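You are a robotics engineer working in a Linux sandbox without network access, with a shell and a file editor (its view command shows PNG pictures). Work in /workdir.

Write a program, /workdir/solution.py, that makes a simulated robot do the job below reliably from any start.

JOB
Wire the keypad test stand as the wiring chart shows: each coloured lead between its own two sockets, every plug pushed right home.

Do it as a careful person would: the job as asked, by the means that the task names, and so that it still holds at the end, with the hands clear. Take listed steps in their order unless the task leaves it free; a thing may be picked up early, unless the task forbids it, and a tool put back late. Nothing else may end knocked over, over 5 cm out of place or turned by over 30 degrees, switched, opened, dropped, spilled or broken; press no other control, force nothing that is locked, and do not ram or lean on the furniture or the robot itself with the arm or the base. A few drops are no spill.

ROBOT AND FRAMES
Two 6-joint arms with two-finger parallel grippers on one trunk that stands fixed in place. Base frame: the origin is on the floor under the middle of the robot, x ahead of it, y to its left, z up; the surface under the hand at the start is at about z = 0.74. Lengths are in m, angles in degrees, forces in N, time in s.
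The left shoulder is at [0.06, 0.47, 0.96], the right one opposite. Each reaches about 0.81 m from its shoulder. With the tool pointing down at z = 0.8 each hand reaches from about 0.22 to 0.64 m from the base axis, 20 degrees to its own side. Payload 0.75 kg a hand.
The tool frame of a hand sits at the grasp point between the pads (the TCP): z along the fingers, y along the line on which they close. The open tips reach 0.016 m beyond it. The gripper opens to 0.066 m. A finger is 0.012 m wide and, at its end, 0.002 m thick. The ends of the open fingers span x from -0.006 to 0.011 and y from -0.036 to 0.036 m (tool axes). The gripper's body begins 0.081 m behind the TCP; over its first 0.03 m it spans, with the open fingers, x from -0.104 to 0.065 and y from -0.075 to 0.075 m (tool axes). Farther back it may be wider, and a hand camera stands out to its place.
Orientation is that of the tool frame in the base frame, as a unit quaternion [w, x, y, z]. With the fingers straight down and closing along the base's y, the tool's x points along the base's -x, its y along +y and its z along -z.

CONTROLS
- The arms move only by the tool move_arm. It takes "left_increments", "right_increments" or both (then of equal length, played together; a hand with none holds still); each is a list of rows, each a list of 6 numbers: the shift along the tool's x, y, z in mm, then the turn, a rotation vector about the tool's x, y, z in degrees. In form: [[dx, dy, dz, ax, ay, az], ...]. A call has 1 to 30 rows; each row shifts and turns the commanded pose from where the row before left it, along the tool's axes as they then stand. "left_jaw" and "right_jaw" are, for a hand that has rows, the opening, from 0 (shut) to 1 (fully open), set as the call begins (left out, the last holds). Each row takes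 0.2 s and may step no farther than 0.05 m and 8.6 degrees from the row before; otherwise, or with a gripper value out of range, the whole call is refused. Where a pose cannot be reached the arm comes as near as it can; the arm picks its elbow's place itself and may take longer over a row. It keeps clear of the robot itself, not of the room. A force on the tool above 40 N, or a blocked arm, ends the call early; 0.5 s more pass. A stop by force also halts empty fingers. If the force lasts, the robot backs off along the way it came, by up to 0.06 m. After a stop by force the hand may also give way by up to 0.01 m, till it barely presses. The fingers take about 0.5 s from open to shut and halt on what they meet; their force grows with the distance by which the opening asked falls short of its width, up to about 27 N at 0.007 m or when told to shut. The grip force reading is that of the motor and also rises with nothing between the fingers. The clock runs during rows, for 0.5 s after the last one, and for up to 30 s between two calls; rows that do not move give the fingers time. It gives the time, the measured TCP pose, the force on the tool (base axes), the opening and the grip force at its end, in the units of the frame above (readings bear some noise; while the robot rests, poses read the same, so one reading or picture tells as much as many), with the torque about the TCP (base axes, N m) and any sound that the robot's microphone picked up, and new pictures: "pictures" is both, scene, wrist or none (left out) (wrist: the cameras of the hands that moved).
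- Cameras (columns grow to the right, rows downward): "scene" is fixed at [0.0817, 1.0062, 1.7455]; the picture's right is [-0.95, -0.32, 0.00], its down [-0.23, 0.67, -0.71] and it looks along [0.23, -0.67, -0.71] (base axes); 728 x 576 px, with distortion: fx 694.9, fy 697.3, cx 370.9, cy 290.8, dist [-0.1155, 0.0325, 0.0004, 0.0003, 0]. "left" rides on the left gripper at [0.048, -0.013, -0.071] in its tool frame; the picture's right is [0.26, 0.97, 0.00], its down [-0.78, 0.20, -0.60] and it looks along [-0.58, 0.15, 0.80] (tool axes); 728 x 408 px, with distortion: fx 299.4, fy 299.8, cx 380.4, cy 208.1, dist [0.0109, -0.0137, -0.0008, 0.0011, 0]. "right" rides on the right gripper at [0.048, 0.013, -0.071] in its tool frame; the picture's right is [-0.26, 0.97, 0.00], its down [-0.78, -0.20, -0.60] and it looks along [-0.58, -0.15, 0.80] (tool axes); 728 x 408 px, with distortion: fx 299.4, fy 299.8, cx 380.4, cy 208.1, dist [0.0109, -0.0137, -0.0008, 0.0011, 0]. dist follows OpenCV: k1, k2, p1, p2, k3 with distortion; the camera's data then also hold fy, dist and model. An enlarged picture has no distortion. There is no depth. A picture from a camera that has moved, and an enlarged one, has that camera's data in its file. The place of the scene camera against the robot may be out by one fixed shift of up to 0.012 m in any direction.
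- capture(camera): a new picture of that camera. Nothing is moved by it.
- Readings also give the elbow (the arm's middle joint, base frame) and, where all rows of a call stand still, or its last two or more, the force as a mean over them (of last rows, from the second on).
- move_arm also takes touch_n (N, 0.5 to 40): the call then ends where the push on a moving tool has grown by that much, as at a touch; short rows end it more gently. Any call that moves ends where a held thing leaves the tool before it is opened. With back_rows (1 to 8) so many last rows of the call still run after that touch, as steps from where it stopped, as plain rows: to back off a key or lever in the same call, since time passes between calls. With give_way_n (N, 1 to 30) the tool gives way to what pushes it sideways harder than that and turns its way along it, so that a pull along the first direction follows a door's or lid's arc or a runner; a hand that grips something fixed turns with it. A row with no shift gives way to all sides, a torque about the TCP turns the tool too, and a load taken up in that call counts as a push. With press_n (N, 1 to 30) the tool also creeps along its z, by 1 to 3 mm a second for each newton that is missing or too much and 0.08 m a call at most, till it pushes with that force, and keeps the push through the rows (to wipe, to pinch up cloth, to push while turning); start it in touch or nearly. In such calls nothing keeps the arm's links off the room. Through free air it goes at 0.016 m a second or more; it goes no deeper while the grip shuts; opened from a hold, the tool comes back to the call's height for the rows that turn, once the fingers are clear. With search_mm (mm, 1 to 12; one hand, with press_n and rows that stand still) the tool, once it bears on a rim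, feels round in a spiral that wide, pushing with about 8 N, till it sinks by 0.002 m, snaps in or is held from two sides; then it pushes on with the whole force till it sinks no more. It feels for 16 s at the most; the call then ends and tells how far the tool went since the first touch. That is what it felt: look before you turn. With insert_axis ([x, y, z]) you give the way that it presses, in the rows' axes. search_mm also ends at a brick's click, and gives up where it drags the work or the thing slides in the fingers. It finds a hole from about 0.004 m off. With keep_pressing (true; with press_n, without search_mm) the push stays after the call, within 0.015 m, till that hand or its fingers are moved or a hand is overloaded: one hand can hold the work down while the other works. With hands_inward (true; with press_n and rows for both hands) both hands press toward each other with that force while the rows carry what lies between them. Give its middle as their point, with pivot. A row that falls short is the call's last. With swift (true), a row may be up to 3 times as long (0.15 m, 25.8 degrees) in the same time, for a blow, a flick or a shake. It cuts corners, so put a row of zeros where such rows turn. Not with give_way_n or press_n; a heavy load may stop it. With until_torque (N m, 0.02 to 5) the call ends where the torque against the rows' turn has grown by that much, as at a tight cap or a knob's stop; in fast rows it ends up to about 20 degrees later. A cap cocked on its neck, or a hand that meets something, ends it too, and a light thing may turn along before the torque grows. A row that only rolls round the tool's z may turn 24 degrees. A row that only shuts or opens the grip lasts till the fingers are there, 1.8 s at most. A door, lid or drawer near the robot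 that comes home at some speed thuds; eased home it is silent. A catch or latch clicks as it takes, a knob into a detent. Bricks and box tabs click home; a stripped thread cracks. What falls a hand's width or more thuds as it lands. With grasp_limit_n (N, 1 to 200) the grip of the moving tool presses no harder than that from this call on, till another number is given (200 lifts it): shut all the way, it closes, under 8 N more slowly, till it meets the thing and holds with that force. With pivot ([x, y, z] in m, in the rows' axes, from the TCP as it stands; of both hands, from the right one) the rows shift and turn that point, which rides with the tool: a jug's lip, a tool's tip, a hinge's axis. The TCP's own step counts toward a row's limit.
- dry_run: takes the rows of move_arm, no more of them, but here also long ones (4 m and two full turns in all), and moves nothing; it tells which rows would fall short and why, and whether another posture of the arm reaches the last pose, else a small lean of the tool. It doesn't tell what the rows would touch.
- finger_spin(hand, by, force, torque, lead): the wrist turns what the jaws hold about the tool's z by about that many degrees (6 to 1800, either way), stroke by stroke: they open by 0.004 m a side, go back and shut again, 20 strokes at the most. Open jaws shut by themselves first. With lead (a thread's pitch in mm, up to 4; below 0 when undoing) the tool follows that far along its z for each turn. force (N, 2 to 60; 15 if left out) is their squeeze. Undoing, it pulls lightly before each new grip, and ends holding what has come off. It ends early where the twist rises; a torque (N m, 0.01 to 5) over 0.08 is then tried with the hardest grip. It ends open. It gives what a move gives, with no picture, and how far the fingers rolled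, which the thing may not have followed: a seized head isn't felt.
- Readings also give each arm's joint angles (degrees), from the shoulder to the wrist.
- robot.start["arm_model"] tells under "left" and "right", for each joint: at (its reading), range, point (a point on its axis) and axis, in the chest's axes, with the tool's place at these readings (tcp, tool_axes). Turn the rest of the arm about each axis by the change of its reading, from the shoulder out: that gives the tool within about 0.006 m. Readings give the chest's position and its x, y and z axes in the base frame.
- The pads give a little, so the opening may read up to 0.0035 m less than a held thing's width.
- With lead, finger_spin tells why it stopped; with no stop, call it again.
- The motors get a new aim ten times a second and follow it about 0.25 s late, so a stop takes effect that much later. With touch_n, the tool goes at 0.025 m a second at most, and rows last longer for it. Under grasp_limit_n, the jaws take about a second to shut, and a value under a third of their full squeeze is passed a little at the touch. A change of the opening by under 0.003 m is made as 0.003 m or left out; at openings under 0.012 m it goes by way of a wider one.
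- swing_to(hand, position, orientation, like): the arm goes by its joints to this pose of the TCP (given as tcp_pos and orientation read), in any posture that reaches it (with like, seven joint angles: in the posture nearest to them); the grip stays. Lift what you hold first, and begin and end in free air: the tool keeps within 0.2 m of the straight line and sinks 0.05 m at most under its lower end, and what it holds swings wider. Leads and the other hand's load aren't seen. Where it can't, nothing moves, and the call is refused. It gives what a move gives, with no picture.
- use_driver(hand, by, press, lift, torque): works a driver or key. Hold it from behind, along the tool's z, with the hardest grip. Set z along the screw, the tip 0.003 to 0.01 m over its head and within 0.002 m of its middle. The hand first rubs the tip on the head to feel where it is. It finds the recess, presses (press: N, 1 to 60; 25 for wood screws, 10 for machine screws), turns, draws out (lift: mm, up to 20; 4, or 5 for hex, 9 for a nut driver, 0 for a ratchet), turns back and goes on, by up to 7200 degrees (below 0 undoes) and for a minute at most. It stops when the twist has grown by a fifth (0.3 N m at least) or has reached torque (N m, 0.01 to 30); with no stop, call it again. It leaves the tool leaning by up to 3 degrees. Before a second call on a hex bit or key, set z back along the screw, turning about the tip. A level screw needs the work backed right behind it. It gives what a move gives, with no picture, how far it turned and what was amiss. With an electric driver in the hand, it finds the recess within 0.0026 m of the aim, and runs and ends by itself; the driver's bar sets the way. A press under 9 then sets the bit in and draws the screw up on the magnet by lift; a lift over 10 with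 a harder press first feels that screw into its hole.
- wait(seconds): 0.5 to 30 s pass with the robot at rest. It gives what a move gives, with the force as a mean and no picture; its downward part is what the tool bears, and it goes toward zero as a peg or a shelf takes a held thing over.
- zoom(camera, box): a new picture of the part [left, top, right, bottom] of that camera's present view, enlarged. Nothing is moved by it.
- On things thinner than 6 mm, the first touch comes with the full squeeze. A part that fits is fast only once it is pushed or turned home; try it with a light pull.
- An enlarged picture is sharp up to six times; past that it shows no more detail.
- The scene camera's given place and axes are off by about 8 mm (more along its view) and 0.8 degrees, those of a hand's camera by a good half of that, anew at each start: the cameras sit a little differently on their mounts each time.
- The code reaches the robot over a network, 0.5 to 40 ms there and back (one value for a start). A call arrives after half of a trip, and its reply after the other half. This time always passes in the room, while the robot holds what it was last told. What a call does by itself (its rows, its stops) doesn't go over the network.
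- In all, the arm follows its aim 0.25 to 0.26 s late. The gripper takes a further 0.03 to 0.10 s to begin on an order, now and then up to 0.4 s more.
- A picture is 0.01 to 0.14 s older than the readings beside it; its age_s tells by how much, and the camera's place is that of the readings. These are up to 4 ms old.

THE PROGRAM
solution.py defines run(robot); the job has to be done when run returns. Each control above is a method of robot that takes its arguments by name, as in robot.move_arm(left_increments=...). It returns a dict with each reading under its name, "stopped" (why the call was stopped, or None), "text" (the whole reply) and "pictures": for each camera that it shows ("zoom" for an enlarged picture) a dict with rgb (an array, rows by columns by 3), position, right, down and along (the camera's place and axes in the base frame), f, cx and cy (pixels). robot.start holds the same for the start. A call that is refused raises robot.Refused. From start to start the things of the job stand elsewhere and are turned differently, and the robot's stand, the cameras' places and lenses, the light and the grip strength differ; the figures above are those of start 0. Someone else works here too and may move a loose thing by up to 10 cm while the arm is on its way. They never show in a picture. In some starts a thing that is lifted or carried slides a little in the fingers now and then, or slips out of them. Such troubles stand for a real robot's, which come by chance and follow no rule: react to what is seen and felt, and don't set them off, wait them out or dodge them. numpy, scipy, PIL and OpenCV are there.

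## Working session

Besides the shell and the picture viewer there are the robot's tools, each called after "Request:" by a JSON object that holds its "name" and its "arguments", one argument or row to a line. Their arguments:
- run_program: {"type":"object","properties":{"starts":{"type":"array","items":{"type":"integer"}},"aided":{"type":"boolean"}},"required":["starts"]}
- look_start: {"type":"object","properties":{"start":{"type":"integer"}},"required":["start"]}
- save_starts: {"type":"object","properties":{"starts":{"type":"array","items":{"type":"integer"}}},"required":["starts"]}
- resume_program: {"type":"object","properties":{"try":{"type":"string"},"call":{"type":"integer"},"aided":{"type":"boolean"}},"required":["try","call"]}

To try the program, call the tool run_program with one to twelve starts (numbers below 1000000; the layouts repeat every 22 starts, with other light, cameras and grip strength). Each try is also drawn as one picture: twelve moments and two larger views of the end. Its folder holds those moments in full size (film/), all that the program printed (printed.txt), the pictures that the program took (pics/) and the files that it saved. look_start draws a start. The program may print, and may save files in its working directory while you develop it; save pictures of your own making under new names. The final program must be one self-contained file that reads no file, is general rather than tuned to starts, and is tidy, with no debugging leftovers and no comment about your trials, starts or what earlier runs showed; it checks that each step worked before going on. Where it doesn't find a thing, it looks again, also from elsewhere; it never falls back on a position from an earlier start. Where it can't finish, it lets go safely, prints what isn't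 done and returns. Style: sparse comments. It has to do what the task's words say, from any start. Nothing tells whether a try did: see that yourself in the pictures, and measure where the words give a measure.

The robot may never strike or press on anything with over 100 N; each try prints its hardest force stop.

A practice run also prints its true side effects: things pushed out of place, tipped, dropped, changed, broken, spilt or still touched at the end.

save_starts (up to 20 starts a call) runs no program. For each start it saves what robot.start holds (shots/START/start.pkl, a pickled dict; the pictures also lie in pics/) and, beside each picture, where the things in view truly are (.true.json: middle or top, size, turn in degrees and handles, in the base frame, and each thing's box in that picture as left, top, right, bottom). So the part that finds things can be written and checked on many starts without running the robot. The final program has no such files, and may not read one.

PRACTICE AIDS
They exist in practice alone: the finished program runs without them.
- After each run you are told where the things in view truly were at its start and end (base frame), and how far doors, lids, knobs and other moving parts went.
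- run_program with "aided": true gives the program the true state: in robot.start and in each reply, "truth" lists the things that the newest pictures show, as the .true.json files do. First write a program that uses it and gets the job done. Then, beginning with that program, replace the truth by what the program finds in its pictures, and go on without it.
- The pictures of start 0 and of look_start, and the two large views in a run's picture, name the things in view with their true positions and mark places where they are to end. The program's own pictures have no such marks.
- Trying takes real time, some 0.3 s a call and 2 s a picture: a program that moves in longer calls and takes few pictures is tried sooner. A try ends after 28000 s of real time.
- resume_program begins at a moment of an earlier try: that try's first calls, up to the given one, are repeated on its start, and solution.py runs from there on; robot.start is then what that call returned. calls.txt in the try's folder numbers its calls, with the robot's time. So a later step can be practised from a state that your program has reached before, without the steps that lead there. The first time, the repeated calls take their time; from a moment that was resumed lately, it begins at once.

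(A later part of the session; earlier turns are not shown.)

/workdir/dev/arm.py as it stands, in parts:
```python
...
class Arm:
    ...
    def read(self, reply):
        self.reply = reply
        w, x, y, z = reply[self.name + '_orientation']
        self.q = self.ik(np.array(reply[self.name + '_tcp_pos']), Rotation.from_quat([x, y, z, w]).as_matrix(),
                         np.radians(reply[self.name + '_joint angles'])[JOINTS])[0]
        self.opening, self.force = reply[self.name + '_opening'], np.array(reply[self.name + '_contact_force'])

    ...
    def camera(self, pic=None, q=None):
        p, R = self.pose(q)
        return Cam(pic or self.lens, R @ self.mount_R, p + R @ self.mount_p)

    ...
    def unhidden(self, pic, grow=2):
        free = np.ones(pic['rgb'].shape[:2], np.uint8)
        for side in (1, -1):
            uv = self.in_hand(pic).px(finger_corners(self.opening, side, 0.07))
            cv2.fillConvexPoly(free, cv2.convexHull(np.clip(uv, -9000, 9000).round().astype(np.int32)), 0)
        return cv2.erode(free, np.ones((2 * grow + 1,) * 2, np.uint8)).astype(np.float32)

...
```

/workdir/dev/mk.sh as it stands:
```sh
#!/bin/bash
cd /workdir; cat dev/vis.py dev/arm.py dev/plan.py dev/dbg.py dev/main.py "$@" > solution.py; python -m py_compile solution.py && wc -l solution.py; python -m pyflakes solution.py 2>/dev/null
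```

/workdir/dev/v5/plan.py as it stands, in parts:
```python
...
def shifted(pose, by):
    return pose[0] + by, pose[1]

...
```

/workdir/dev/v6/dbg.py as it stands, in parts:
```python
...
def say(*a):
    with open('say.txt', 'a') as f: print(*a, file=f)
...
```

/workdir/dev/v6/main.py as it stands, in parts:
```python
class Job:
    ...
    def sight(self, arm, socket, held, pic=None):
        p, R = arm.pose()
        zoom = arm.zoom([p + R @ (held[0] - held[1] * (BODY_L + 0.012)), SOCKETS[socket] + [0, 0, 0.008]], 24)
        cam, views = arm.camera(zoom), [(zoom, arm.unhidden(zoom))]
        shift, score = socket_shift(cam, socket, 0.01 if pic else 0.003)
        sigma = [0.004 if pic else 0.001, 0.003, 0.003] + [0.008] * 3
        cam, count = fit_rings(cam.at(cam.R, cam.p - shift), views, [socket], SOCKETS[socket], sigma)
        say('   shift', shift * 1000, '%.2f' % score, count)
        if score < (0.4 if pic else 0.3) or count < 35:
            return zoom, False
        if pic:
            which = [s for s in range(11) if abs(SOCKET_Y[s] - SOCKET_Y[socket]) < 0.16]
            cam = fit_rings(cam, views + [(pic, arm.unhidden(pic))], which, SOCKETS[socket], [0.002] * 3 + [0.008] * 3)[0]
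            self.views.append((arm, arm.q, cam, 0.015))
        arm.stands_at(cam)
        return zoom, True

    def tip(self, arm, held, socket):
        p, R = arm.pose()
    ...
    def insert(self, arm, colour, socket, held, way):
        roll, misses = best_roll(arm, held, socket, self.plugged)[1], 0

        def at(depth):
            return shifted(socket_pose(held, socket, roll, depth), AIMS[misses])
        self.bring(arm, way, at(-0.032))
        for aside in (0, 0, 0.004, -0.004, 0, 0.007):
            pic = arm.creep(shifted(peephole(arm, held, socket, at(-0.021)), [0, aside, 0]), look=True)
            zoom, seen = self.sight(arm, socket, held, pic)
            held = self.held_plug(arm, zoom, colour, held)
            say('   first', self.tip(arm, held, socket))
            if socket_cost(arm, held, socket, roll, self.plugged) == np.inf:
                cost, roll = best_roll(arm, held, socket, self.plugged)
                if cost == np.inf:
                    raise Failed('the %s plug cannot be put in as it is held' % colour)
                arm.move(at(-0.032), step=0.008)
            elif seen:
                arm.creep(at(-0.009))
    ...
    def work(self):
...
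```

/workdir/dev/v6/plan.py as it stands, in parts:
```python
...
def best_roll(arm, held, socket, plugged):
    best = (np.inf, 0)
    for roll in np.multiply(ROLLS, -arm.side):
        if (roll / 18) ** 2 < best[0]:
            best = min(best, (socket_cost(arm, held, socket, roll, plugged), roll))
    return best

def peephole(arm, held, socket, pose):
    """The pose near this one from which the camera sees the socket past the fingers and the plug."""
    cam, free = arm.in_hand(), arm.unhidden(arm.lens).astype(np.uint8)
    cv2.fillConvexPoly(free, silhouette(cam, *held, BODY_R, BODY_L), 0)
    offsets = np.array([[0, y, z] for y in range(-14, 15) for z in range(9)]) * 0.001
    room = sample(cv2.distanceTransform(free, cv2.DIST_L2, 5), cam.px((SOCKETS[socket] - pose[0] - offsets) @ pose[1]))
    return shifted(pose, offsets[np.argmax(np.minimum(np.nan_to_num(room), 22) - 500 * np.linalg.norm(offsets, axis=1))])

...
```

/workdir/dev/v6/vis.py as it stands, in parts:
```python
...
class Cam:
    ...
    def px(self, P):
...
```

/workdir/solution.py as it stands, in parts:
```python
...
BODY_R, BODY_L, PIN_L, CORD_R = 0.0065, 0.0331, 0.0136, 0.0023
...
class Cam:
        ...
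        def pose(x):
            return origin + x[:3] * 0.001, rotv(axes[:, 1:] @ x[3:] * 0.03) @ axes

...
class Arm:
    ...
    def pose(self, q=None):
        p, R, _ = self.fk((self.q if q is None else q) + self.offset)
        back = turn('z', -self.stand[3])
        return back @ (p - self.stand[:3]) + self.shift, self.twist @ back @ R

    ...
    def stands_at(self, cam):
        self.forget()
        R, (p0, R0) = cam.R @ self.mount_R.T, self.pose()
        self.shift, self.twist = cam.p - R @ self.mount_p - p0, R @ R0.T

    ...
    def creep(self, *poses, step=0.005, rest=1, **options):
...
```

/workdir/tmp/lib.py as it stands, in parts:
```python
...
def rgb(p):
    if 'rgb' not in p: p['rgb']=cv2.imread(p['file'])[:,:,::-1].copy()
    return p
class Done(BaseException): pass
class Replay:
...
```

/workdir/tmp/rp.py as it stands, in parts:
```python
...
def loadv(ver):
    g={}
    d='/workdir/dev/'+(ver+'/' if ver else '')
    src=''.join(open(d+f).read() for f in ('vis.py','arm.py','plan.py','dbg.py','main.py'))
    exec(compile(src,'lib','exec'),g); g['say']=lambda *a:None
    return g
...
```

```bash
cd /workdir && sed -n 330,540p dev/vis.py; grep -h "^mount" runs/020_*/say.txt runs/018_*/say.txt 2>/dev/null | head -50; ls runs | tail -15
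```

```text
    out = []
    for a in np.radians(np.arange(0, 360, 5)):
        s = k[:, None] * np.cos(a) + k[None] * np.sin(a)
        w = abs(k[None] * np.cos(a) - k[:, None] * np.sin(a))
        parts = [(1.0, (abs(s) < 0.015) & (w < 0.0058)), (-0.7, (abs(s) < 0.015) & (w > 0.009) & (w < 0.012)),
                 (-0.45, (s > 0.020) & (s < 0.027) & (w < 0.006)), (0.25, (s < -0.018) & (s > -0.029) & (w < 0.0025)),
                 (-0.3, (s < -0.021) & (s > -0.029) & (w > 0.0055) & (w < 0.009))]
        out.append((a, sum(g * m / m.sum() for g, m in parts).astype(np.float32)))
    return out

def find_plugs(cam, colour, grid, usable):
    known = cam.sees(grid, 1) & (cam.warp(usable, grid) > 0.5)
    top = cam.warp(cam.rgb, grid)
    top[~known] = 0
    m = colour_mask(top, colour, 1).astype(np.float32)
    m = np.where(m > 0.1, cv2.morphologyEx(m, cv2.MORPH_CLOSE, disc(7)), m)
    crossed = cv2.dilate(foreign(top, colour, 1) * known, disc(3)) > 0
    m[crossed] = np.maximum(cv2.morphologyEx(m * ~crossed, cv2.MORPH_CLOSE, disc(17)), 0.3)[crossed]
    core = opened((m > 0.5) & known, 9)
    m = np.pad(np.where(known, m, 0.35).astype(np.float32), 60, constant_values=0.35)
    n, _, stats, _ = cv2.connectedComponentsWithStats(core)
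    found = []
    for x, y, w, h, area in stats[1:]:
        if area > 1600:
            continue
        crop = m[y + 16:y + h + 104, x + 16:x + w + 104]
        score = np.array([cv2.matchTemplate(crop, t, cv2.TM_CCORR) for _, t in plug_templates()])
        for _ in range(2):
            k, i, j = np.unravel_index(score.argmax(), score.shape)
            a, centre = plug_templates()[k][0], grid[0, 0] + np.array([y - 8 + i, x - 8 + j, 0]) * 0.001
            found.append((float(score[k, i, j]), centre, np.array([np.cos(a), np.sin(a), 0])))
            score[:, max(0, i - 11):i + 12, max(0, j - 11):j + 12] = 0
    kept = []
    for f in sorted(found, key=lambda f: -f[0]):
        if f[0] > 0.62 and all(abs((f[1] - k[1]) @ k[2]) > 0.028 or abs(np.cross(f[1] - k[1], k[2])[2]) > 0.011 for k in kept):
            kept.append(f)
    return kept

def on_table(cam, usable, centre, axis):
    grey = cam.rgb.max(2)
    beside = np.array([[s, w, 0] for s in np.linspace(-0.02, 0.02, 9) for w in np.linspace(0.011, 0.035, 9)])
    bare = (grey > 0.5 * np.percentile(grey[usable > 0], 70)) & (np.ptp(cam.rgb, axis=2) < 0.25 * grey)
    seen = np.where(usable > 0, bare, 0.5).astype(np.float32)
    sides = [sample(seen, cam.px(centre + beside * [1, side, 1] @ frame(axis).T)) for side in (1, -1)]
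    return all(np.nan_to_num(side, nan=0.5).mean() > 0.36 for side in sides)

def distinct(plugs):
    kept = []
    for plug in sorted(plugs, key=lambda f: -f[0]):
        if all(np.linalg.norm(plug[1] - plug[2] * BODY_L / 2 - k[1] + k[2] * BODY_L / 2) > 0.018 for k in kept):
            kept.append(plug)
    return kept

def guesses(origin, axis, variants):
    axes, middle = frame(axis), origin - axis * BODY_L / 2
    turned = [(axes @ [way * np.cos(pitch), 0, np.sin(pitch)], slide) for way, slide, pitch in variants]
    return [(middle + axis * slide + a * BODY_L / 2, a) for a, slide in turned]

def outline(cam, origin, axes, profile, spacing):
    a = np.arange(72) * np.pi / 36
    local = np.vstack([np.stack([np.full(72, s), r * np.cos(a), r * np.sin(a)], 1) for s, r in profile])
    uv = cam.px(origin + local @ axes.T)
    hull = cv2.convexHull(uv.astype(np.float32), returnPoints=False)[:, 0]
    hull = np.r_[hull, hull[0]]
    seg = np.diff(uv[hull], axis=0)
    run = np.r_[0, np.cumsum(np.linalg.norm(seg, axis=1))]
    at = np.arange(spacing / 2, run[-1], spacing)
    k = np.searchsorted(run, at) - 1
    w = ((at - run[k]) / (run[k + 1] - run[k]))[:, None]
    return local[hull[k]] * (1 - w) + local[hull[k + 1]] * w, unit(seg[k][:, ::-1] * [1, -1]), uv[hull[:-1]].astype(np.float32)

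def silhouette(cam, origin, axis, radius, length):
    return outline(cam, origin, frame(axis), [(0, radius), (-length, radius)], 50)[2].round().astype(np.int32)

def plug_edges(cam, img, mask, usable, origin, axes, reach):
    scale = cam.f[0] / ((origin - cam.p) @ cam.R[:, 2])
    parts = [outline(cam, origin, axes, profile, max(2., scale * 0.0006)) for profile in (BODY, SLEEVE)]
    local, normal = (np.vstack(v) for v in list(zip(*parts))[:2])
    uv = cam.px(origin + local @ axes.T)
    other = [parts[1][2]] * len(parts[0][0]) + [parts[0][2]] * len(parts[1][0])
    shown = np.array([cv2.pointPolygonTest(hull, tuple(u), True) < -0.0005 * scale for hull, u in zip(other, uv)])
    shown &= sample(usable, uv) > 0.5
    half = max(2., reach * scale)
    t = np.arange(-half - 3, half + 3.01, 0.5)
    Q = uv[:, None] + normal[:, None] * t[None, :, None]
    prof, own = np.nan_to_num(np.stack([sample(img[..., c], Q) for c in range(3)], -1)), np.nan_to_num(sample(mask, Q))
    leaving = (own[:, :-12] - own[:, 12:] > 0.25) & (sample(usable, Q[:, 6:-6]) > 0.5)
    s = np.linalg.norm(prof[:, 8:-4] - prof[:, 4:-8], axis=2) * leaving
    j, rows = (s * np.exp(-0.5 * (t[6:-6] / half) ** 2)).argmax(1), np.arange(len(s))
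    ok = shown & (s[rows, j] > 9) & (j > 0) & (j < s.shape[1] - 1)
    j = np.clip(j, 1, s.shape[1] - 2)
    l, m, h = (s[rows, j + d] for d in (-1, 0, 1))
    hit = uv + normal * (t[j + 6] + np.clip(0.5 * (h - l) / np.maximum(2 * (2 * m - l - h), 1e-6), -0.5, 0.5))[:, None]
    return local[ok], normal[ok], hit[ok], scale, shown.sum()

def fit_outline(cam, img, mask, usable, colour, origin, axis, sigma):
    start, start_axes = origin, frame(axis)
    for reach in (0.004, 0.003, 0.002, 0.001, 0.0006):
        axes = frame(axis)
        local, normal, hit, scale, shown = plug_edges(cam, img, mask, usable, origin, axes, reach)
        if len(local) < 15:
            return Fit(0, 0, origin, axis)

        def pose(x):
            return origin + x[:3] * 0.001, rotv(axes[:, 1:] @ x[3:] * 0.03) @ axes

        def errors(o, A):
            return ((cam.px(o + local @ A.T) - hit) * normal).sum(1) - SHEEN[colour] * scale

        def cost(x):
            o, A = pose(x)
            moved = np.r_[(o - start) @ start_axes, A[:, 0] @ start_axes[:, 1:]]
            return np.r_[robust(errors(o, A) / max(0.5, reach * scale / 6)), moved / sigma]
        o, A = pose(least_squares(cost, np.zeros(5), max_nfev=15).x)
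        good = (abs(errors(o, A)) < max(1.2, 0.0002 * scale)).sum()
        origin, axis = o, A[:, 0]
    return Fit(good, good / shown, origin, axis)

def fit_plug(cam, colour, guesses, sigma, usable):
    scale = 0.001 * cam.f[0] / ((guesses[0][0] - cam.p) @ cam.R[:, 2])
    img = cv2.GaussianBlur(cam.rgb.astype(np.float32), (0, 0), 0.8)
    mask = -2.5 * brightness(cam.rgb) if colour == 'black' else colour_mask(cam.rgb, colour, scale)
    usable = usable * (1 - cv2.dilate(foreign(cam.rgb, colour, scale), disc(7)))
    fits = []
    for origin, axis in guesses:
        fits.append(fit_outline(cam, img, mask, usable, colour, origin, axis, sigma))
        if fits[-1].count > 60 and fits[-1].share > 0.85:
            break
    return max(fits, key=lambda f: f.count)

def plug_gap(cam, usable, origin, axis):
    gaps, a = np.arange(-0.003, 0.012, 0.0002), np.arange(60) * np.pi / 30
    free = usable.copy()
    cv2.fillConvexPoly(free, silhouette(cam, origin, axis, BODY_R + 0.0003, BODY_L), 0)
    ring = np.stack([0 * a, np.cos(a), np.sin(a)], 1)
    inner, outer = (cam.px(origin + gaps[:, None, None] * axis + ring * (R_DISC + d)) for d in (-0.0003, 0.0003))
    g, shown = brightness(cam.rgb), sample(free, inner) > 0.5
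    step = (np.clip(np.nan_to_num(sample(g, outer) - sample(g, inner)), -0.5, 0.5) * shown).sum(1) / np.maximum(shown.sum(1), 10)
    return gaps[step.argmax()], step.max()

# Seeing the cords

def lower_lead(rgb, usable, pair):
    """Where two leads cross, the lower one is cut into more pieces."""
    masks = [opened((colour_mask(rgb, c, 0.6) > 0.6) * usable, 2) for c in pair]
    pieces = []
    for mask, other in (masks, masks[::-1]):
        _, labels, stats, _ = cv2.connectedComponentsWithStats(mask)
        pieces.append(sum(k > 0 and stats[k, 4] > 60 for k in np.unique(labels[cv2.dilate(other, disc(7)) > 0])))
    say('   pieces', pair, pieces)
    return pair[np.argmax(pieces)] if pieces[0] != pieces[1] else None

def cord_mask(cam, usable, colour, near):
    scale = 0.001 * cam.f[0] / np.linalg.norm(near - cam.p)
    return cv2.GaussianBlur((colour_mask(cam.rgb, colour, scale) * usable).astype(np.float32), (0, 0), 1.3 * scale)

def trace_cord(cam, usable, colour, origin, axis):
    """Follows a cord back from its plug, also through short hidden stretches."""
    mask, step = cord_mask(cam, usable, colour, origin), 0.005
    kink, bend = (a.reshape(-1, 1) for a in np.meshgrid(np.linspace(-0.5, 0.5, 15), np.linspace(-0.14, 0.14, 9)))
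    point, angle, cord = np.r_[(origin - axis * BODY_L)[:2], CORD_R], np.arctan2(-axis[1], -axis[0]), []
    for back in BODY_L + step * np.arange(1, 39):
        angles = angle + kink + bend * np.arange(12)
        ways = np.stack([np.cos(angles), np.sin(angles), 0 * angles], -1)
        support = np.nan_to_num(sample(mask, cam.px(point + np.cumsum(ways, 1) * step / 2)))
        k = np.argmax(support @ np.linspace(0.13, 0.04, 12) - 0.35 * kink[:, 0] ** 2 - 3 * bend[:, 0] ** 2)
        point, angle = point + ways[k, :2].mean(0) * step, angles[k, 2]
        cord.append(Stretch(back, point, -ways[k, 2], support[k, 1] > 0.4))
        if len(cord) > 6 and not any(s.shown for s in cord[-7:]):
            break
    return cord

def last_cover(cam, cord, mask):
    """How far back from the plug another cord still lies on top of this one."""
    along = np.linspace(0, 0.004, 4)[:, None]
    hidden = [s.back for s in cord if (sample(mask, cam.px(s.point + s.axis * along)) > 0.9).any()]
    return max((back for back in hidden if back < 0.165), default=0)

def centre_on_cord(cam, usable, colour, point, axis):
    mask, side, along = cord_mask(cam, usable, colour, point), frame(axis)[:, 1], axis * np.linspace(-0.008, 0.008, 9)[:, None]
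    offsets = np.arange(-0.014, 0.0145, 0.001)
    support = np.array([np.nan_to_num(sample(mask, cam.px(point + side * o + along))).mean() for o in offsets])
    k = np.argmax(support - 15 * abs(offsets))
    say('   cord', offsets[k], support[k])
    return point + side * offsets[k] if support[k] > 0.4 else None

def clutter(cam, usable, colour, origin, axis):
    scale = 0.001 * cam.f[0] / ((origin - cam.p) @ cam.R[:, 2])
    mask = foreign(cam.rgb, colour, scale)
    own = foreign(cam.rgb, 'red', scale) if colour == 'black' else (colour_mask(cam.rgb, colour, scale) > 0.5).astype(np.uint8)
    cv2.fillConvexPoly(own, silhouette(cam, origin, axis, BODY_R + 0.002, BODY_L + 0.03), 0)
    return np.maximum(mask, own) * usable

def covered(cam, mask, origin, axis, span, half_width, upward):
    local = np.array([[-s, w, 0] for s in np.arange(*span, 0.002) for w in np.linspace(-half_width, half_width, 15)])
    patch = origin + local @ frame(axis).T
    shares = [np.nan_to_num(sample(mask, cam.px(patch + upward * h))).mean() for h in (-0.004, 0.006, 0.014, 0.022)]
    return np.dot(shares, [1, 1, 0.8, 0.4])

def draped(cam, usable, colour, origin, axis):
    """Whether another cord lies across the front of a held plug."""
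    front = np.zeros(usable.shape, np.uint8)
    cv2.fillConvexPoly(front, silhouette(cam, origin, axis, BODY_R - 0.0015, 0.02), 1)
    mask = foreign(cam.rgb, colour, 0.001 * cam.f[0] / ((origin - cam.p) @ cam.R[:, 2]))
    return (mask * front * usable).sum() > 0.1 * (front * usable).sum()

mount right [ 3.336   1.6299 -4.405 ] [0.1293 0.0117 0.2568] 113 112
mount left [-6.6393  3.7338  8.6711] [-0.1844  0.0119 -0.5071] 110 112
mount right [-1.9289  3.6227  3.695 ] [ 0.1756 -0.2648 -0.014 ] 114 112
mount left [-2.5285 -0.3492  1.6492] [-0.085  -0.1512  0.03  ] 111 112
mount right [ 0.1788 -3.4251 -6.8598] [-0.0301 -0.0122  0.0396] 111 112
mount left [ 3.0587 -1.193  -2.4374] [-0.0144 -0.0462  0.229 ] 113 112
mount right [-1.3211  5.7961  0.044 ] [-0.1063  0.0703  0.0457] 110 112
mount left [ 1.0605 -1.0658  6.5617] [-0.0185 -0.4486 -0.3274] 111 112
mount right [ 2.9492  1.7167 -4.4928] [-0.0645  0.2712  0.4125] 114 112
mount left [ 5.8406 -5.517  -2.4632] [-0.0535 -0.0288 -0.4418] 109 112
mount right [2.4046 4.5065 7.325 ] [ 0.1874 -0.1886  0.1003] 110 112
mount left [-6.9394  4.5728  5.637 ] [-0.1749  0.4949 -0.5302] 101 112
mount right [ 6.0432 -3.8335 -2.9921] [-0.0969  0.358   0.1316] 112 112
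mount left [-0.008   1.1409 -5.9236] [0.2168 0.4586 0.1502] 108 112
mount right [3.5364 2.046  0.8871] [0.168  0.0457 0.6327] 110 112
mount left [-0.5144 -4.6114 -3.9595] [ 0.0956  0.3729 -0.2633] 111 112
mount right [-2.819   0.9358  6.0022] [-0.2424 -0.3688  0.2277] 112 112
mount left [-3.8366 -1.6534 10.4839] [ 0.0165  0.2414 -0.1474] 109 112
mount right [2.6203 2.1411 1.2652] [-0.067  -0.0926  0.3066] 110 112
mount left [-0.5321 -8.218  -3.2805] [-0.378   0.0627  0.0213] 112 112
mount right [-0.6612 -4.653   1.3293] [-0.1035  0.0881  0.1668] 114 112
mount left [-6.5611 -2.7314  1.8013] [-0.1008  0.648   0.252 ] 109 112
mount right [-4.5505  4.6097  4.7179] [-0.1525 -0.1313 -0.2   ] 107 112
mount left [-6.1738  4.0405  0.8079] [-0.1161 -0.0602  0.4412] 111 112
mount right [ 3.3303  1.5807 -4.4396] [0.1006 0.0251 0.2444] 114 112
mount left [-6.6594  3.6725  8.6864] [-0.2101  0.0208 -0.5382] 109 112
mount right [ 5.4049  0.281  -5.4245] [-0.1253 -0.1948 -0.1188] 115 112
mount left [ 2.2254 -0.2366  4.8408] [ 0.1504  0.1321 -0.3281] 101 112
mount right [-3.5054 -0.0776 -0.2221] [ 0.3028 -0.2695 -0.1083] 113 112
mount left [-4.2102  2.4996  2.7197] [-0.4569  0.0486 -0.3267] 108 112
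mount right [-3.6456  1.1977  2.4916] [-0.4948 -0.0761  0.1515] 112 112
mount left [-0.7739 -2.6777  1.1659] [-0.0382 -0.6822 -0.2034] 110 112
mount right [-2.7335  4.5286  0.7999] [-0.2506 -0.0663  0.1337] 114 112
mount left [-1.6732 -0.4474  5.291 ] [ 0.1769 -0.404  -0.6527] 110 112
mount right [-5.525   4.1005  5.6947] [ 0.2957 -0.1635  0.5353] 110 112
mount left [ 3.7337 -1.1778 -0.2576] [ 0.1788 -0.0165 -0.4903] 111 112
mount right [ 4.2635  4.9278 -1.9521] [ 0.6776 -0.1305  0.0041] 107 112
mount left [ 3.6989  1.7334 -3.6051] [-0.1112 -0.1667 -0.5245] 112 112
mount right [  1.4282   4.8715 -12.4745] [ 0.0568 -0.2856 -0.0545] 110 112
mount left [1.3456 2.7387 4.634 ] [-0.2197 -0.0976  0.2644] 113 112
mount right [-0.6619 -4.7442  1.331 ] [-0.141   0.093   0.1328] 113 112
mount left [-6.5331 -2.7635  1.8423] [-0.1152  0.6137  0.2331] 109 112
mount right [ 4.6179 -2.7908 -3.5241] [ 0.0938 -0.3752  0.4405] 98 112
mount left [1.0607 2.3735 3.5326] [-0.2027  0.0539 -0.7043] 110 112
018_start57
018_start58
019_start0
020_start40
020_start45
020_start46
020_start47
020_start48
020_start50
020_start52
020_start54
020_start55
020_start56
020_start57
020_start62
```

```bash
cd /workdir && cat tmp/rp.py tmp/z.py; cat dev/dbg.py; ls runs/020_start56 | head
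```

```text
# replay a run with the code version that made it; collects hooks
import sys; sys.path.insert(0,'/workdir/tmp')
from lib import *
def loadv(ver):
    g={}
    d='/workdir/dev/'+(ver+'/' if ver else '')
    src=''.join(open(d+f).read() for f in ('vis.py','arm.py','plan.py','dbg.py','main.py'))
    exec(compile(src,'lib','exec'),g); g['say']=lambda *a:None
    return g
def collect(run,ver):
    g=loadv(ver); r=Replay(run); r.dump=lambda:None; out=[]
    def wrap(name):
        f=g[name]
        def w(cam,*a,**k):
            res=f(cam,*a,**k)
            pic={x:v for x,v in cam.pic.items() if x!='rgb'}
            out.append(dict(fn=name,n=r.n,pic=pic,R=cam.R,p=cam.p,args=[x for x in a if not callable(x) and getattr(x,'size',0)<100 and not isinstance(x,list)],res=(tuple(res) if name=='fit_plug' else res) if name!='fit_rings' else (res[0] and (res[0].R,res[0].p),res[1]),
              arms=[(x.name,x.q.copy(),x.opening,x.mount_R,x.mount_p,x.pose()) for x in job.out],stand=job.stand.copy(),plugged=set(job.plugged),
              grid=(a[1][0,0],a[1][-1,-1]) if name=='find_plugs' else None))
            return res
        g[name]=w
    for n in ('fit_plug','find_plugs','fit_rings'): wrap(n)
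    job=g['Job'](r)
    try: job.work()
    except Done: pass
    except Exception as e: print(e)
    pickle.dump(out,open(f'/workdir/runs/{run}/hooks.pkl','wb')); print(run,len(out),r.n)
if __name__=='__main__':
    for run in sys.argv[2:]: collect(run,sys.argv[1])
import sys; sys.path.insert(0,'/workdir/tmp')
from lib import *
# z.py cols width run:n run:n ...
cols,w=int(sys.argv[1]),int(sys.argv[2]); ims=[]; logs={}
for a in sys.argv[3:]:
    run,ns=a.split(':')
    run=glob.glob(f'/workdir/runs/{run}')[0].split('/')[-1]
    log=logs.setdefault(run,None) or replies(run); logs[run]=log
    for n in ns.split(','):
        n=int(n)
        while not log[n-1][3].get('pictures'): n+=1
        p=list(log[n-1][3]['pictures'].values())[0]
        im=cv2.resize(rgb(p)['rgb'],(w,w*408//728),interpolation=cv2.INTER_AREA)
        cv2.putText(im,f'{run[4:]} {n}',(4,16),0,0.55,(255,255,0),1); ims.append(im)
while len(ims)%cols: ims.append(ims[0]*0)
cv2.imwrite('/workdir/tmp/o.png',np.vstack([np.hstack(ims[i:i+cols]) for i in range(0,len(ims),cols)])[:,:,::-1])

import pickle, time, os, traceback
np.set_printoptions(precision=4, suppress=True, linewidth=220)
def say(*a):
    with open('say.txt', 'a') as f: print(*a, file=f)
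class Spy:
    def __init__(s, robot): s.r = robot; s.start = robot.start; s.Refused = robot.Refused; s.n = 0; s.log = []; pickle.dump(robot.start, open('start.pkl', 'wb'))
    def __getattr__(s, name):
        def call(**kw):
            r = getattr(s.r, name)(**kw); s.n += 1
            s.log.append((s.n, name, kw, {k: ({c: {a: b for a, b in p.items() if a != 'rgb'} for c, p in v.items()} if k == 'pictures' else v) for k, v in r.items()}))
            for c, p in r.get('pictures', {}).items(): p['n'] = s.n
            extra = [l for l in r['text'].split('\n') if l and (not l.startswith(('left', 'right', 'chest', 't:', 'pictures', 'stops so far')) or 'out of reach' in l) and 'times; it has' not in l]
            if extra: say('  #%d' % s.n, name, extra)
            return r
        return call
    def dump(s): pickle.dump(s.log, open('calls.pkl', 'wb'))
def keep(name, obj):
    os.makedirs('k', exist_ok=True); pickle.dump(obj, open('k/%s.pkl' % name, 'wb'))

calls.pkl
calls.txt
film
film.png
pics
printed.txt
say.txt
solution.py
start.pkl
```

```bash
cd /workdir && cat > tmp/sights.py <<'E'
import sys; sys.path.insert(0,'/workdir/tmp')
from rp import *
# sights.py VER RUN ARM -> overlay for first wide sight with that arm
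def first(run,ver,name):
    g=loadv(ver); r=Replay(run); r.dump=lambda:None
    job=g['Job'](r); S=g['SOCKETS']; out=[]
    orig=g['Job'].sight
    def sight(self,arm,socket,held,pic=None):
        res=orig(self,arm,socket,held,pic)
        if pic is not None and arm.name==name:
            c=arm.camera(pic); im=c.rgb.copy()
            for s in S:
                a=np.linspace(0,6.3,30); cv2.polylines(im,[np.clip(c.px(s+0.008*np.stack([0*a,np.cos(a),np.sin(a)],1)),-9000,9000).astype(np.int32)],False,(255,0,255),1)
            cs,_=cv2.findContours((1-arm.unhidden(pic)).astype(np.uint8),0,1); cv2.drawContours(im,cs,-1,(0,255,0),1)
            cv2.putText(im,f'{run} {name} {(arm.mount_p*1000).round(1)} tilt {np.degrees(np.arctan2(held[1][2],-held[1][0])):.0f}',(4,16),0,0.55,(255,255,0),1)
            out.append(im); raise Done()
        return res
    g['Job'].sight=sight
    try: job.work()
    except Done: pass
    return out[0]
ims=[first(a.split(':')[0],sys.argv[1],a.split(':')[1]) for a in sys.argv[2:]]
cv2.imwrite('/workdir/tmp/o.png',np.vstack([np.hstack(ims[i:i+2]) for i in range(0,len(ims),2)])[:,:,::-1])
E
python tmp/sights.py v6 020_start56:left 020_start48:left 020_start54:left 020_start47:right 020_start57:left 020_start50:left
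```

```text
(no output)
```

View /workdir/tmp/o.png

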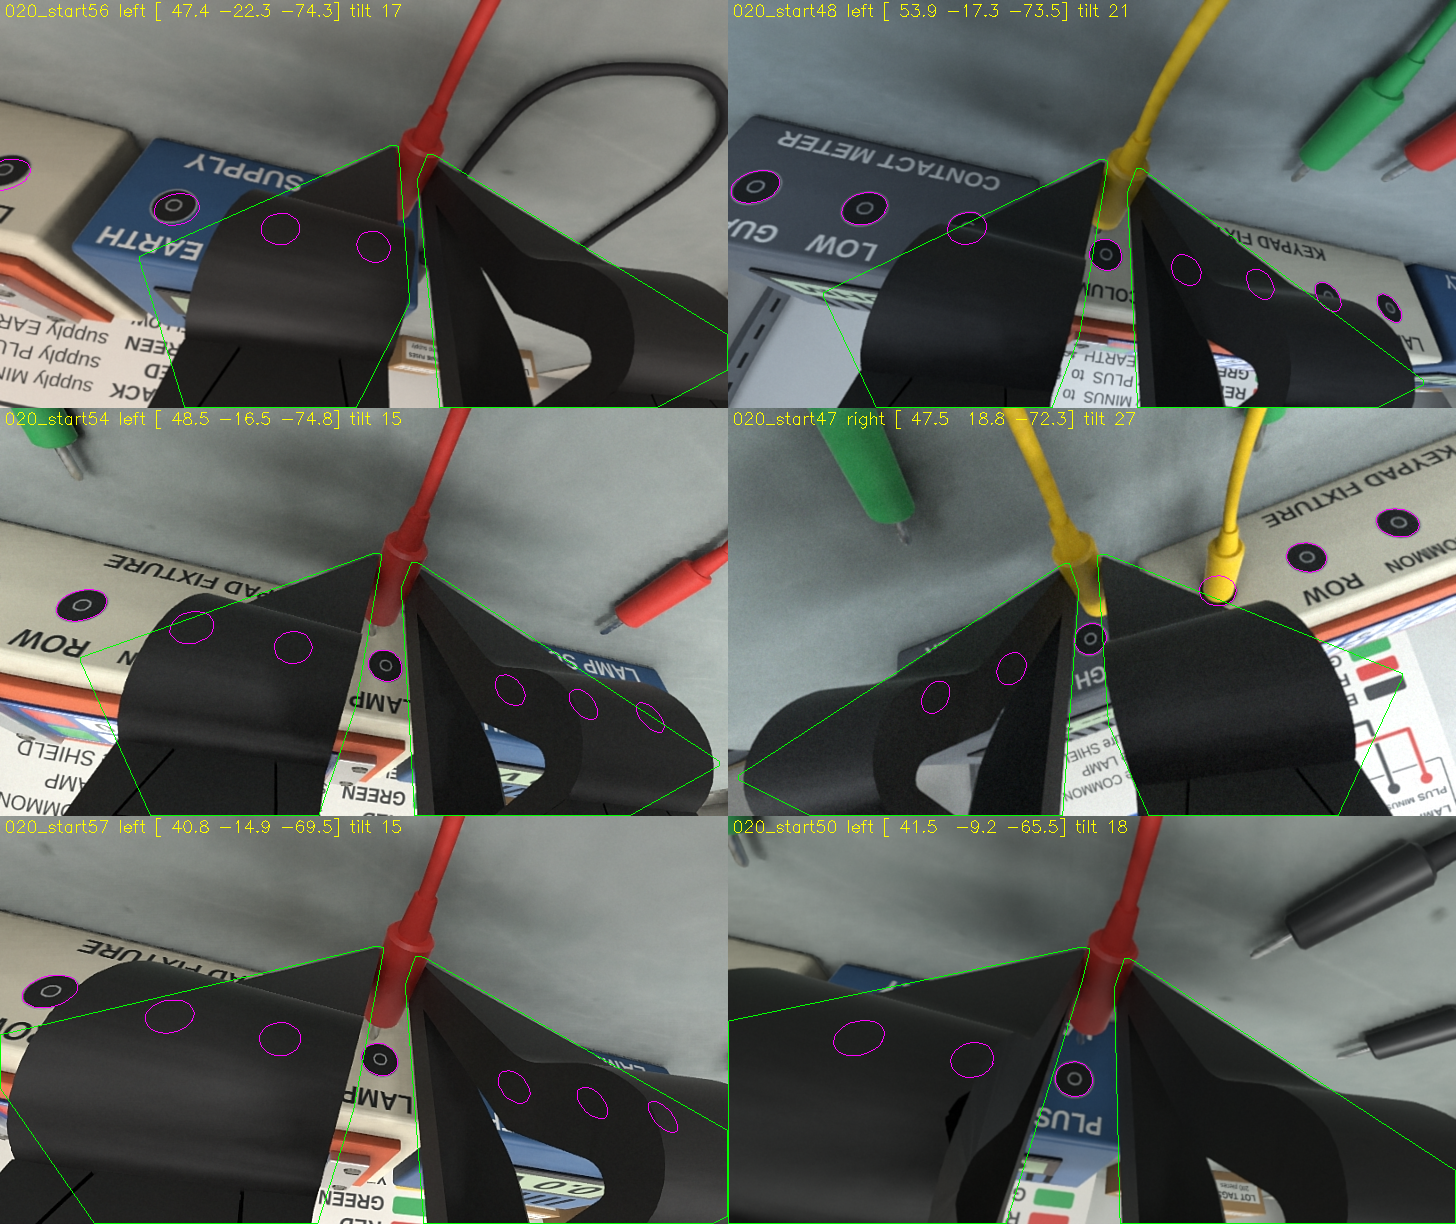

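```bash
cd /workdir && grep -n -A14 "^   shift" runs/020_start47/say.txt | sed -n 1,44p | cut -c1-200; cat > tmp/sh.py <<'E'
import re,glob,numpy as np
rows=[]
for f in sorted(glob.glob('/workdir/runs/02[0-9]_*/say.txt')+glob.glob('/workdir/runs/018_*/say.txt')):
    L=open(f).read().split('\n')
    for i,l in enumerate(L):
        if l.startswith('   first'):
            nums=[float(x) for x in re.findall(r'-?\d+\.\d*(?:e-?\d+)?',l)]
            nxt=[m for m in L[i+1:i+5] if m.startswith('   shift')]
            prv=[m for m in L[i-6:i] if m.startswith('   shift')]
            if not nxt or not prv: continue
            p=re.findall(r'-?\d+\.?\d*',prv[-1]); 
            if float(p[-1])<35: continue
            s=[float(x) for x in re.findall(r'-?\d+\.?\d*',nxt[0])]
            rows.append([n*1000 for n in nums[:3]]+s)
R=np.array(rows); print(len(R)); ok=(R[:,7]>=35)&(R[:,6]>=0.3); print('second ok',ok.mean())
R=R[ok]
print('first tip',R[:,:3].mean(0).round(1),R[:,:3].std(0).round(1)); print('2nd shift',R[:,4:6].mean(0).round(2),R[:,4:6].std(0).round(2),np.percentile(abs(R[:,4:6]),[90,99],axis=0))
for k in (1,2): print(np.polyfit(R[:,k],R[:,3+k],1))
E
python tmp/sh.py
```

```text
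78:   shift [ 0.  -0.8 -1.2] 0.91 95
79-   held [-15.2583   0.      17.7006] [-0.9331 -0.      0.3596] -> [-16.9352   0.0642  18.4707] [-0.9447 -0.0039  0.3279] 87 0.87
80-      tip [-15.   -4.5  -0.8] [0.7 2. ] F [-5.1  3.8  0.5]  []
81-   first [-0.015  -0.0045 -0.0008]
82-left t 54.1 creep 2 mm [ 0.5 -0.7  0.4] F [-4.1  4.1  0.4] open 0.0109
83:   shift [0.  0.2 0.6] 0.69 74
84-   held [-16.9352   0.0642  18.4707] [-0.9447 -0.0039  0.3279] -> [-16.772    0.0428  18.3308] [-0.9429 -0.0021  0.3331] 85 0.87
85-left t 55.3 creep 2 mm [-0.3 -0.3 -0.3] F [-4.   4.1  0.5] open 0.0109
86-      tip [-4.3 -0.2 -0.2] [0.2 0.4] F [-4.   4.1  0.5]  []
87-left t 56.2 creep 1 mm [-0.4  0.7  0.3] F [-4.4  3.4  0. ] open 0.0109
88-      tip [-2.9  0.5  0.2] [-0.4  0.2] F [-4.4  3.4  0. ]  []
89-left t 57.4 creep 3 mm [-0.3 -0.4 -0.5] F [-6.1  5.6  1.7] open 0.0109
90-      tip [ 3.2 -0.4 -0.5] [0.  0.3] F [-6.1  5.6  1.7]  []
91-   push 5 0 0 t 58.1 [ 0. -2.]
92-      tip [ 5.7 -0.1 -0.6] [-0.1  0.7] F [-7.   1.8  0.4]  []
93-   push 10 0 0 t 58.8 [ 0.5692 -1.3019]
94-      tip [ 8.9 -0.5 -0.5] [-0.   0.8] F [-11.5   0.6  -1.5]  []
95-   push 15 0 0 t 59.5 [ 0.1151 -1.6935]
96-      tip [11.9 -0.7 -0.4] [-0.4  0.9] F [-14.1  -1.2  -3.3]  []
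97-  #46 move_arm ['heard: snap']
--
124:   shift [ 0.  -1.2  2.4] 0.82 83
125-   held [-12.0864   0.      21.8222] [-0.8937  0.      0.4487] -> [-13.8819  -0.4896  23.1662] [-0.905  -0.0079  0.4253] 85 0.89
126-      tip [-18.   12.8   2.5] [-0.9  1.9] F [-3.  -4.1  0.4]  []
127-   first [-0.018   0.0128  0.0025]
128-right t 85.5 creep 4 mm [-1.4 -1.6 -7.7] F [ 2.8  5.  -2. ] open 0.0111
129:   shift [ 0. -3.  5.] 0.34 7
130-   held [-13.8819  -0.4896  23.1662] [-0.905  -0.0079  0.4253] -> [-13.2742  -0.309   22.3837] [-0.8981 -0.0113  0.4396] 84 0.88
131-right t 87.3 creep 5 mm [-2.3  0.1 -1.7] F [ 0.  -0.7 -1.9] open 0.0111
132-      tip [-6.3  0.1 -1.8] [0.2 0.2] F [ 0.  -0.7 -1.9]  []
133-right t 88.4 creep 3 mm [0.5 1.2 4. ] F [-3.  -3.2  0.4] open 0.0111
134-      tip [-1.9  1.4  4.4] [0.1 0.8] F [-3.  -3.2  0.4]  []
135-right t 89.4 creep 2 mm [1.4 0.1 3.7] F [-4.3 -4.7  0.7] open 0.0111
136-      tip [-0.5 -0.   4. ] [-0.3  0.7] F [-4.3 -4.7  0.7]  []
137-right t 90.1 creep 1 mm [0.7 0.  0.4] F [-5.2 -3.7  0.8] open 0.0111
138-      tip [-0.8 -0.1  0.6] [-0.2  0.6] F [-5.2 -3.7  0.8]  []
139-right t 91.0 creep 2 mm [-2.9  0.7  0. ] F [-5.3 -5.1  1.4] open 0.0111
140-      tip [0.5 0.8 0. ] [0.1 0.2] F [-5.3 -5.1  1.4]  []
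141-   push 5 0 0 t 91.8 [ 0. -2.]
142-      tip [ 3.5 -0.3 -0.5] [0.3 0.5] F [-5.1  0.5  1.5]  []
143-   push 10 0 0 t 92.5 [ 0.4718 -1.1263]
--
177:   shift [ 0.  -0.8  0.4] 0.97 92
178-   held [-13.7463   0.      15.8675] [-0.9601  0.      0.2796] -> [-14.8722   0.0265  16.335 ] [-0.9664 -0.0031  0.2571] 98 0.88
224
second ok 0.8616071428571429
first tip [-20.   -2.    0.3] [2.1 6.6 1.6]
2nd shift [0.03 0.09] [0.4  0.31] [[0.6 0.6]
 [1.  1. ]]
[-0.01603916 -0.00630455]
[-0.02015442  0.09735535]
```

```bash
cd /workdir && python - <<'E'
import re
p='dev/plan.py'; s=open(p).read()
s=s.replace('''def peephole(arm, held, socket, pose):
    """The pose near this one from which the camera sees the socket past the fingers and the plug."""''','''def peephole(arm, held, socket, pose, lowest):
    """The pose near this one from which the camera sees the socket between the fingers or, from higher up, over them."""''')
s=s.replace("for z in range(9)]) * 0.001","for z in range(lowest, 56)]) * 0.001")
open(p,'w').write(s)
p='dev/main.py'; s=open(p).read()
s=s.replace("""        roll, misses = best_roll(arm, held, socket, self.plugged)[1], 0
""","""        roll, misses, blind = best_roll(arm, held, socket, self.plugged)[1], 0, 0
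""")
s=s.replace("""        for aside in (0, 0, 0.004, -0.004, 0, 0.007):
            pic = arm.creep(shifted(peephole(arm, held, socket, at(-0.021)), [0, aside, 0]), look=True)
            zoom, seen = self.sight(arm, socket, held, pic)
""","""        for _ in range(6):
            pic = arm.creep(peephole(arm, held, socket, at(-0.021), 25 * (blind % 2)), look=True)
            zoom, seen = self.sight(arm, socket, held, pic)
            blind += not seen
""")
s=s.replace("""        arm.stands_at(cam)
        return zoom, True
""","""        arm.stands_at(cam)
        say('   CORR', 'wide' if pic else 'near', ((arm.pose()[0] + arm.pose()[1] @ (held[0] + held[1] * PIN_L) - p - R @ (held[0] + held[1] * PIN_L)) * 1000).round(2))
        return zoom, True
""")
open(p,'w').write(s)
E
bash dev/mk.sh; sed -i 's/25 \* (blind % 2)), look/25 * (1 - blind % 2)), look/' solution.py; grep -n "blind" solution.py; grep -n "held \[" runs/020_start56/say.txt | head -8 | cut -c1-200
```

```text
1587 solution.py
1403:        roll, misses, blind = best_roll(arm, held, socket, self.plugged)[1], 0, 0
1409:            pic = arm.creep(peephole(arm, held, socket, at(-0.021), 25 * (1 - blind % 2)), look=True)
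1411:            blind += not seen
79:   held [-14.0003   0.      16.1799] [-0.9578  0.      0.2875] -> [-16.6979   0.2327  16.5615] [-0.9711 -0.0019  0.2387] 76 0.89
84:   held [-16.6979   0.2327  16.5615] [-0.9711 -0.0019  0.2387] -> [-16.6971   0.187   16.6134] [-0.9708 -0.0031  0.2397] 79 0.89
89:   held [-16.6971   0.187   16.6134] [-0.9708 -0.0031  0.2397] -> [-16.8045   0.022   16.6695] [-0.9722 -0.0091  0.2338] 86 0.91
94:   held [-16.8045   0.022   16.6695] [-0.9722 -0.0091  0.2338] -> [-16.7514   0.2184  16.5101] [-0.9724 -0.0035  0.2334] 73 0.89
99:   held [-16.7514   0.2184  16.5101] [-0.9724 -0.0035  0.2334] -> [-16.7731   0.0869  16.6562] [-0.9717 -0.0065  0.236 ] 80 0.91
104:   held [-16.7731   0.0869  16.6562] [-0.9717 -0.0065  0.236 ] -> [-16.8124   0.044   16.6897] [-0.9723 -0.0088  0.2334] 87 0.91
148:   held [-14.0586  -0.      15.9613] [-0.9591 -0.      0.2831] -> [-17.4595   0.1707  16.3053] [-0.9668  0.0043  0.2553] 81 0.90
153:   held [-17.4595   0.1707  16.3053] [-0.9668  0.0043  0.2553] -> [-17.4813   0.1213  16.2389] [-0.9678  0.002   0.2519] 82 0.90
```

Request:
{"name": "run_program", "arguments": {
  "starts": [56,59,60]
}}

```text
start 56: the program ran to its end; ended at 582 s after 380 calls; force stops 0; side effects: none; picture: runs/021_start56/film.png
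truly, at the start (base frame, m): black test lead middle [0.47, 0.353, 0.743]; black plug middle [0.569, 0.409, 0.746], turned -84.0 degrees; black plug middle [0.578, 0.319, 0.746], turned -84.0 degrees; red test lead middle [0.286, 0.209, 0.743]; red plug middle [0.392, 0.25, 0.746], turned -92.0 degrees; red plug middle [0.389, 0.16, 0.746], turned -92.0 degrees; green test lead middle [0.3, 0.027, 0.743]; green plug middle [0.41, 0.057, 0.746], turned -98.0 degrees; green plug middle [0.397, -0.031, 0.746], turned -99.0 degrees; yellow test lead middle [0.271, -0.026, 0.744]; yellow plug middle [0.377, 0.015, 0.746], turned -89.0 degrees; yellow plug middle [0.375, -0.072, 0.746], turned -94.0 degrees; blue test lead middle [0.241, -0.132, 0.742]; blue plug middle [0.355, -0.128, 0.746], turned -111.0 degrees; blue plug middle [0.323, -0.211, 0.746], turned -111.0 degrees; red test weight middle [0.33, 0.525, 0.748], turned -90.0 degrees
truly, at the end (base frame, m): black test lead middle [0.437, 0.38, 0.743]; black plug middle [0.567, 0.412, 0.746], turned -95.0 degrees; black plug middle [0.507, 0.305, 0.746], turned -98.0 degrees; red test lead middle [0.234, 0.15, 0.742]; red plug middle [0.309, 0.25, 0.746], turned -51.0 degrees; red plug middle [0.344, 0.142, 0.746], turned -69.0 degrees; green test lead middle [0.253, -0.039, 0.743]; green plug middle [0.307, 0.056, 0.746], turned -51.0 degrees; green plug middle [0.367, -0.008, 0.746], turned -59.0 degrees; yellow test lead middle [0.387, -0.081, 0.758]; yellow plug middle [0.49, -0.049, 0.776], turned -90.0 degrees; yellow plug middle [0.491, -0.113, 0.776], turned -90.0 degrees; blue test lead middle [0.391, -0.084, 0.76]; blue plug middle [0.49, -0.007, 0.776], turned -89.0 degrees; blue plug middle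 [0.49, -0.155, 0.776], turned -90.0 degrees; red test weight middle [0.33, 0.525, 0.748], turned -90.0 degrees
Stopped early: division by zero
Not done: the red plug for socket 1 from the left is not home (the red plug would not go into its socket).
Not done: the black plug for socket 2 from the left is not home (the black cord cannot be taken).
Not done: the green plug for socket 3 from the left is not home (the green plug would not go into its socket).
Not done: the red plug for socket 4 from the left is not home (the red plug would not go into its socket).
Not done: the green plug for socket 5 from the left is not home (the green plug would not go into its socket).
Not done: the black plug for socket 6 from the left is not home (the black cord cannot be taken).
Not done: the blue plug for socket 7 from the left is not home (the blue plug was missed).
Not done: the yellow plug for socket 8 from the left is not home (it could not be confirmed).
Not done: the yellow plug for socket 9 from the left is not home (it could not be confirmed).
Not done: the blue plug for socket 10 from the left is not home (the blue plug was missed).

start 59: the program ran to its end; ended at 456 s after 346 calls; force stops 0; side effects: none; picture: runs/021_start59/film.png
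truly, at the start (base frame, m): black test lead middle [0.487, 0.468, 0.743]; black plug middle [0.575, 0.54, 0.746], turned -74.0 degrees; black plug middle [0.6, 0.453, 0.746], turned -74.0 degrees; red test lead middle [0.318, 0.201, 0.744]; red plug middle [0.432, 0.219, 0.746], turned -104.0 degrees; red plug middle [0.407, 0.131, 0.747], turned -104.0 degrees; green test lead middle [0.384, 0.132, 0.743]; green plug middle [0.492, 0.167, 0.746], turned -95.0 degrees; green plug middle [0.485, 0.078, 0.746], turned -95.0 degrees; yellow test lead middle [0.351, -0.03, 0.743]; yellow plug middle [0.452, 0.022, 0.746], turned -86.0 degrees; yellow plug middle [0.459, -0.067, 0.746], turned -86.0 degrees; blue test lead middle [0.361, -0.158, 0.743]; blue plug middle [0.472, -0.133, 0.746], turned -101.0 degrees; blue plug middle [0.455, -0.222, 0.746], turned -101.0 degrees
truly, at the end (base frame, m): black test lead middle [0.451, 0.239, 0.764]; black plug middle [0.54, 0.135, 0.776], turned -90.0 degrees; black plug middle [0.54, 0.325, 0.776], turned -90.0 degrees; red test lead middle [0.446, 0.275, 0.758]; red plug middle [0.54, 0.367, 0.776], turned -90.0 degrees; red plug middle [0.54, 0.219, 0.776], turned -90.0 degrees; green test lead middle [0.438, 0.225, 0.758]; green plug middle [0.54, 0.283, 0.776], turned -90.0 degrees; green plug middle [0.54, 0.177, 0.776], turned -90.0 degrees; yellow test lead middle [0.437, 0.02, 0.759]; yellow plug middle [0.54, 0.051, 0.776], turned -90.0 degrees; yellow plug middle [0.54, -0.013, 0.776], turned -89.0 degrees; blue test lead middle [0.493, 0.058, 0.771]; blue plug middle [0.54, -0.054, 0.776], turned -91.0 degrees; blue plug middle [0.54, 0.093, 0.776], turned -90.0 degrees; red test weight middle [0.38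, 0.625, 0.748], turned -90.0 degrees

start 60: the program ran to its end; ended at 443 s after 346 calls; force stops 0; side effects: none; picture: runs/021_start60/film.png
truly, at the start (base frame, m): black test lead middle [0.477, 0.465, 0.743]; black plug middle [0.591, 0.467, 0.746], turned -112.0 degrees; black plug middle [0.557, 0.384, 0.746], turned -112.0 degrees; red test lead middle [0.308, 0.274, 0.743]; red plug middle [0.415, 0.311, 0.746], turned -94.0 degrees; red plug middle [0.409, 0.222, 0.746], turned -94.0 degrees; green test lead middle [0.297, 0.068, 0.743]; green plug middle [0.404, 0.107, 0.746], turned -93.0 degrees; green plug middle [0.399, 0.018, 0.746], turned -93.0 degrees; yellow test lead middle [0.295, -0.067, 0.744]; yellow plug middle [0.406, -0.044, 0.746], turned -100.0 degrees; yellow plug middle [0.388, -0.132, 0.746], turned -102.0 degrees; blue test lead middle [0.273, -0.137, 0.743]; blue plug middle [0.376, -0.094, 0.746], turned -97.0 degrees; blue plug middle [0.377, -0.185, 0.746], turned -89.0 degrees
truly, at the end (base frame, m): black test lead middle [0.435, 0.154, 0.77]; black plug middle [0.49, 0.275, 0.776], turned -89.0 degrees; black plug middle [0.49, 0.085, 0.775], turned -90.0 degrees; red test lead middle [0.391, 0.244, 0.758]; red plug middle [0.49, 0.317, 0.776], turned -89.0 degrees; red plug middle [0.49, 0.169, 0.776], turned -90.0 degrees; green test lead middle [0.388, 0.181, 0.757]; green plug middle [0.49, 0.233, 0.776], turned -90.0 degrees; green plug middle [0.49, 0.127, 0.776], turned -90.0 degrees; yellow test lead middle [0.387, -0.032, 0.758]; yellow plug middle [0.49, 0.001, 0.776], turned -90.0 degrees; yellow plug middle [0.49, -0.063, 0.776], turned -90.0 degrees; blue test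 lead middle [0.39, -0.031, 0.762]; blue plug middle [0.49, -0.105, 0.776], turned -90.0 degrees; red test weight middle [0.33, 0.575, 0.748], turned -90.0 degrees; blue test weight middle [0.41, 0.61, 0.75], turned -90.0 degrees
```

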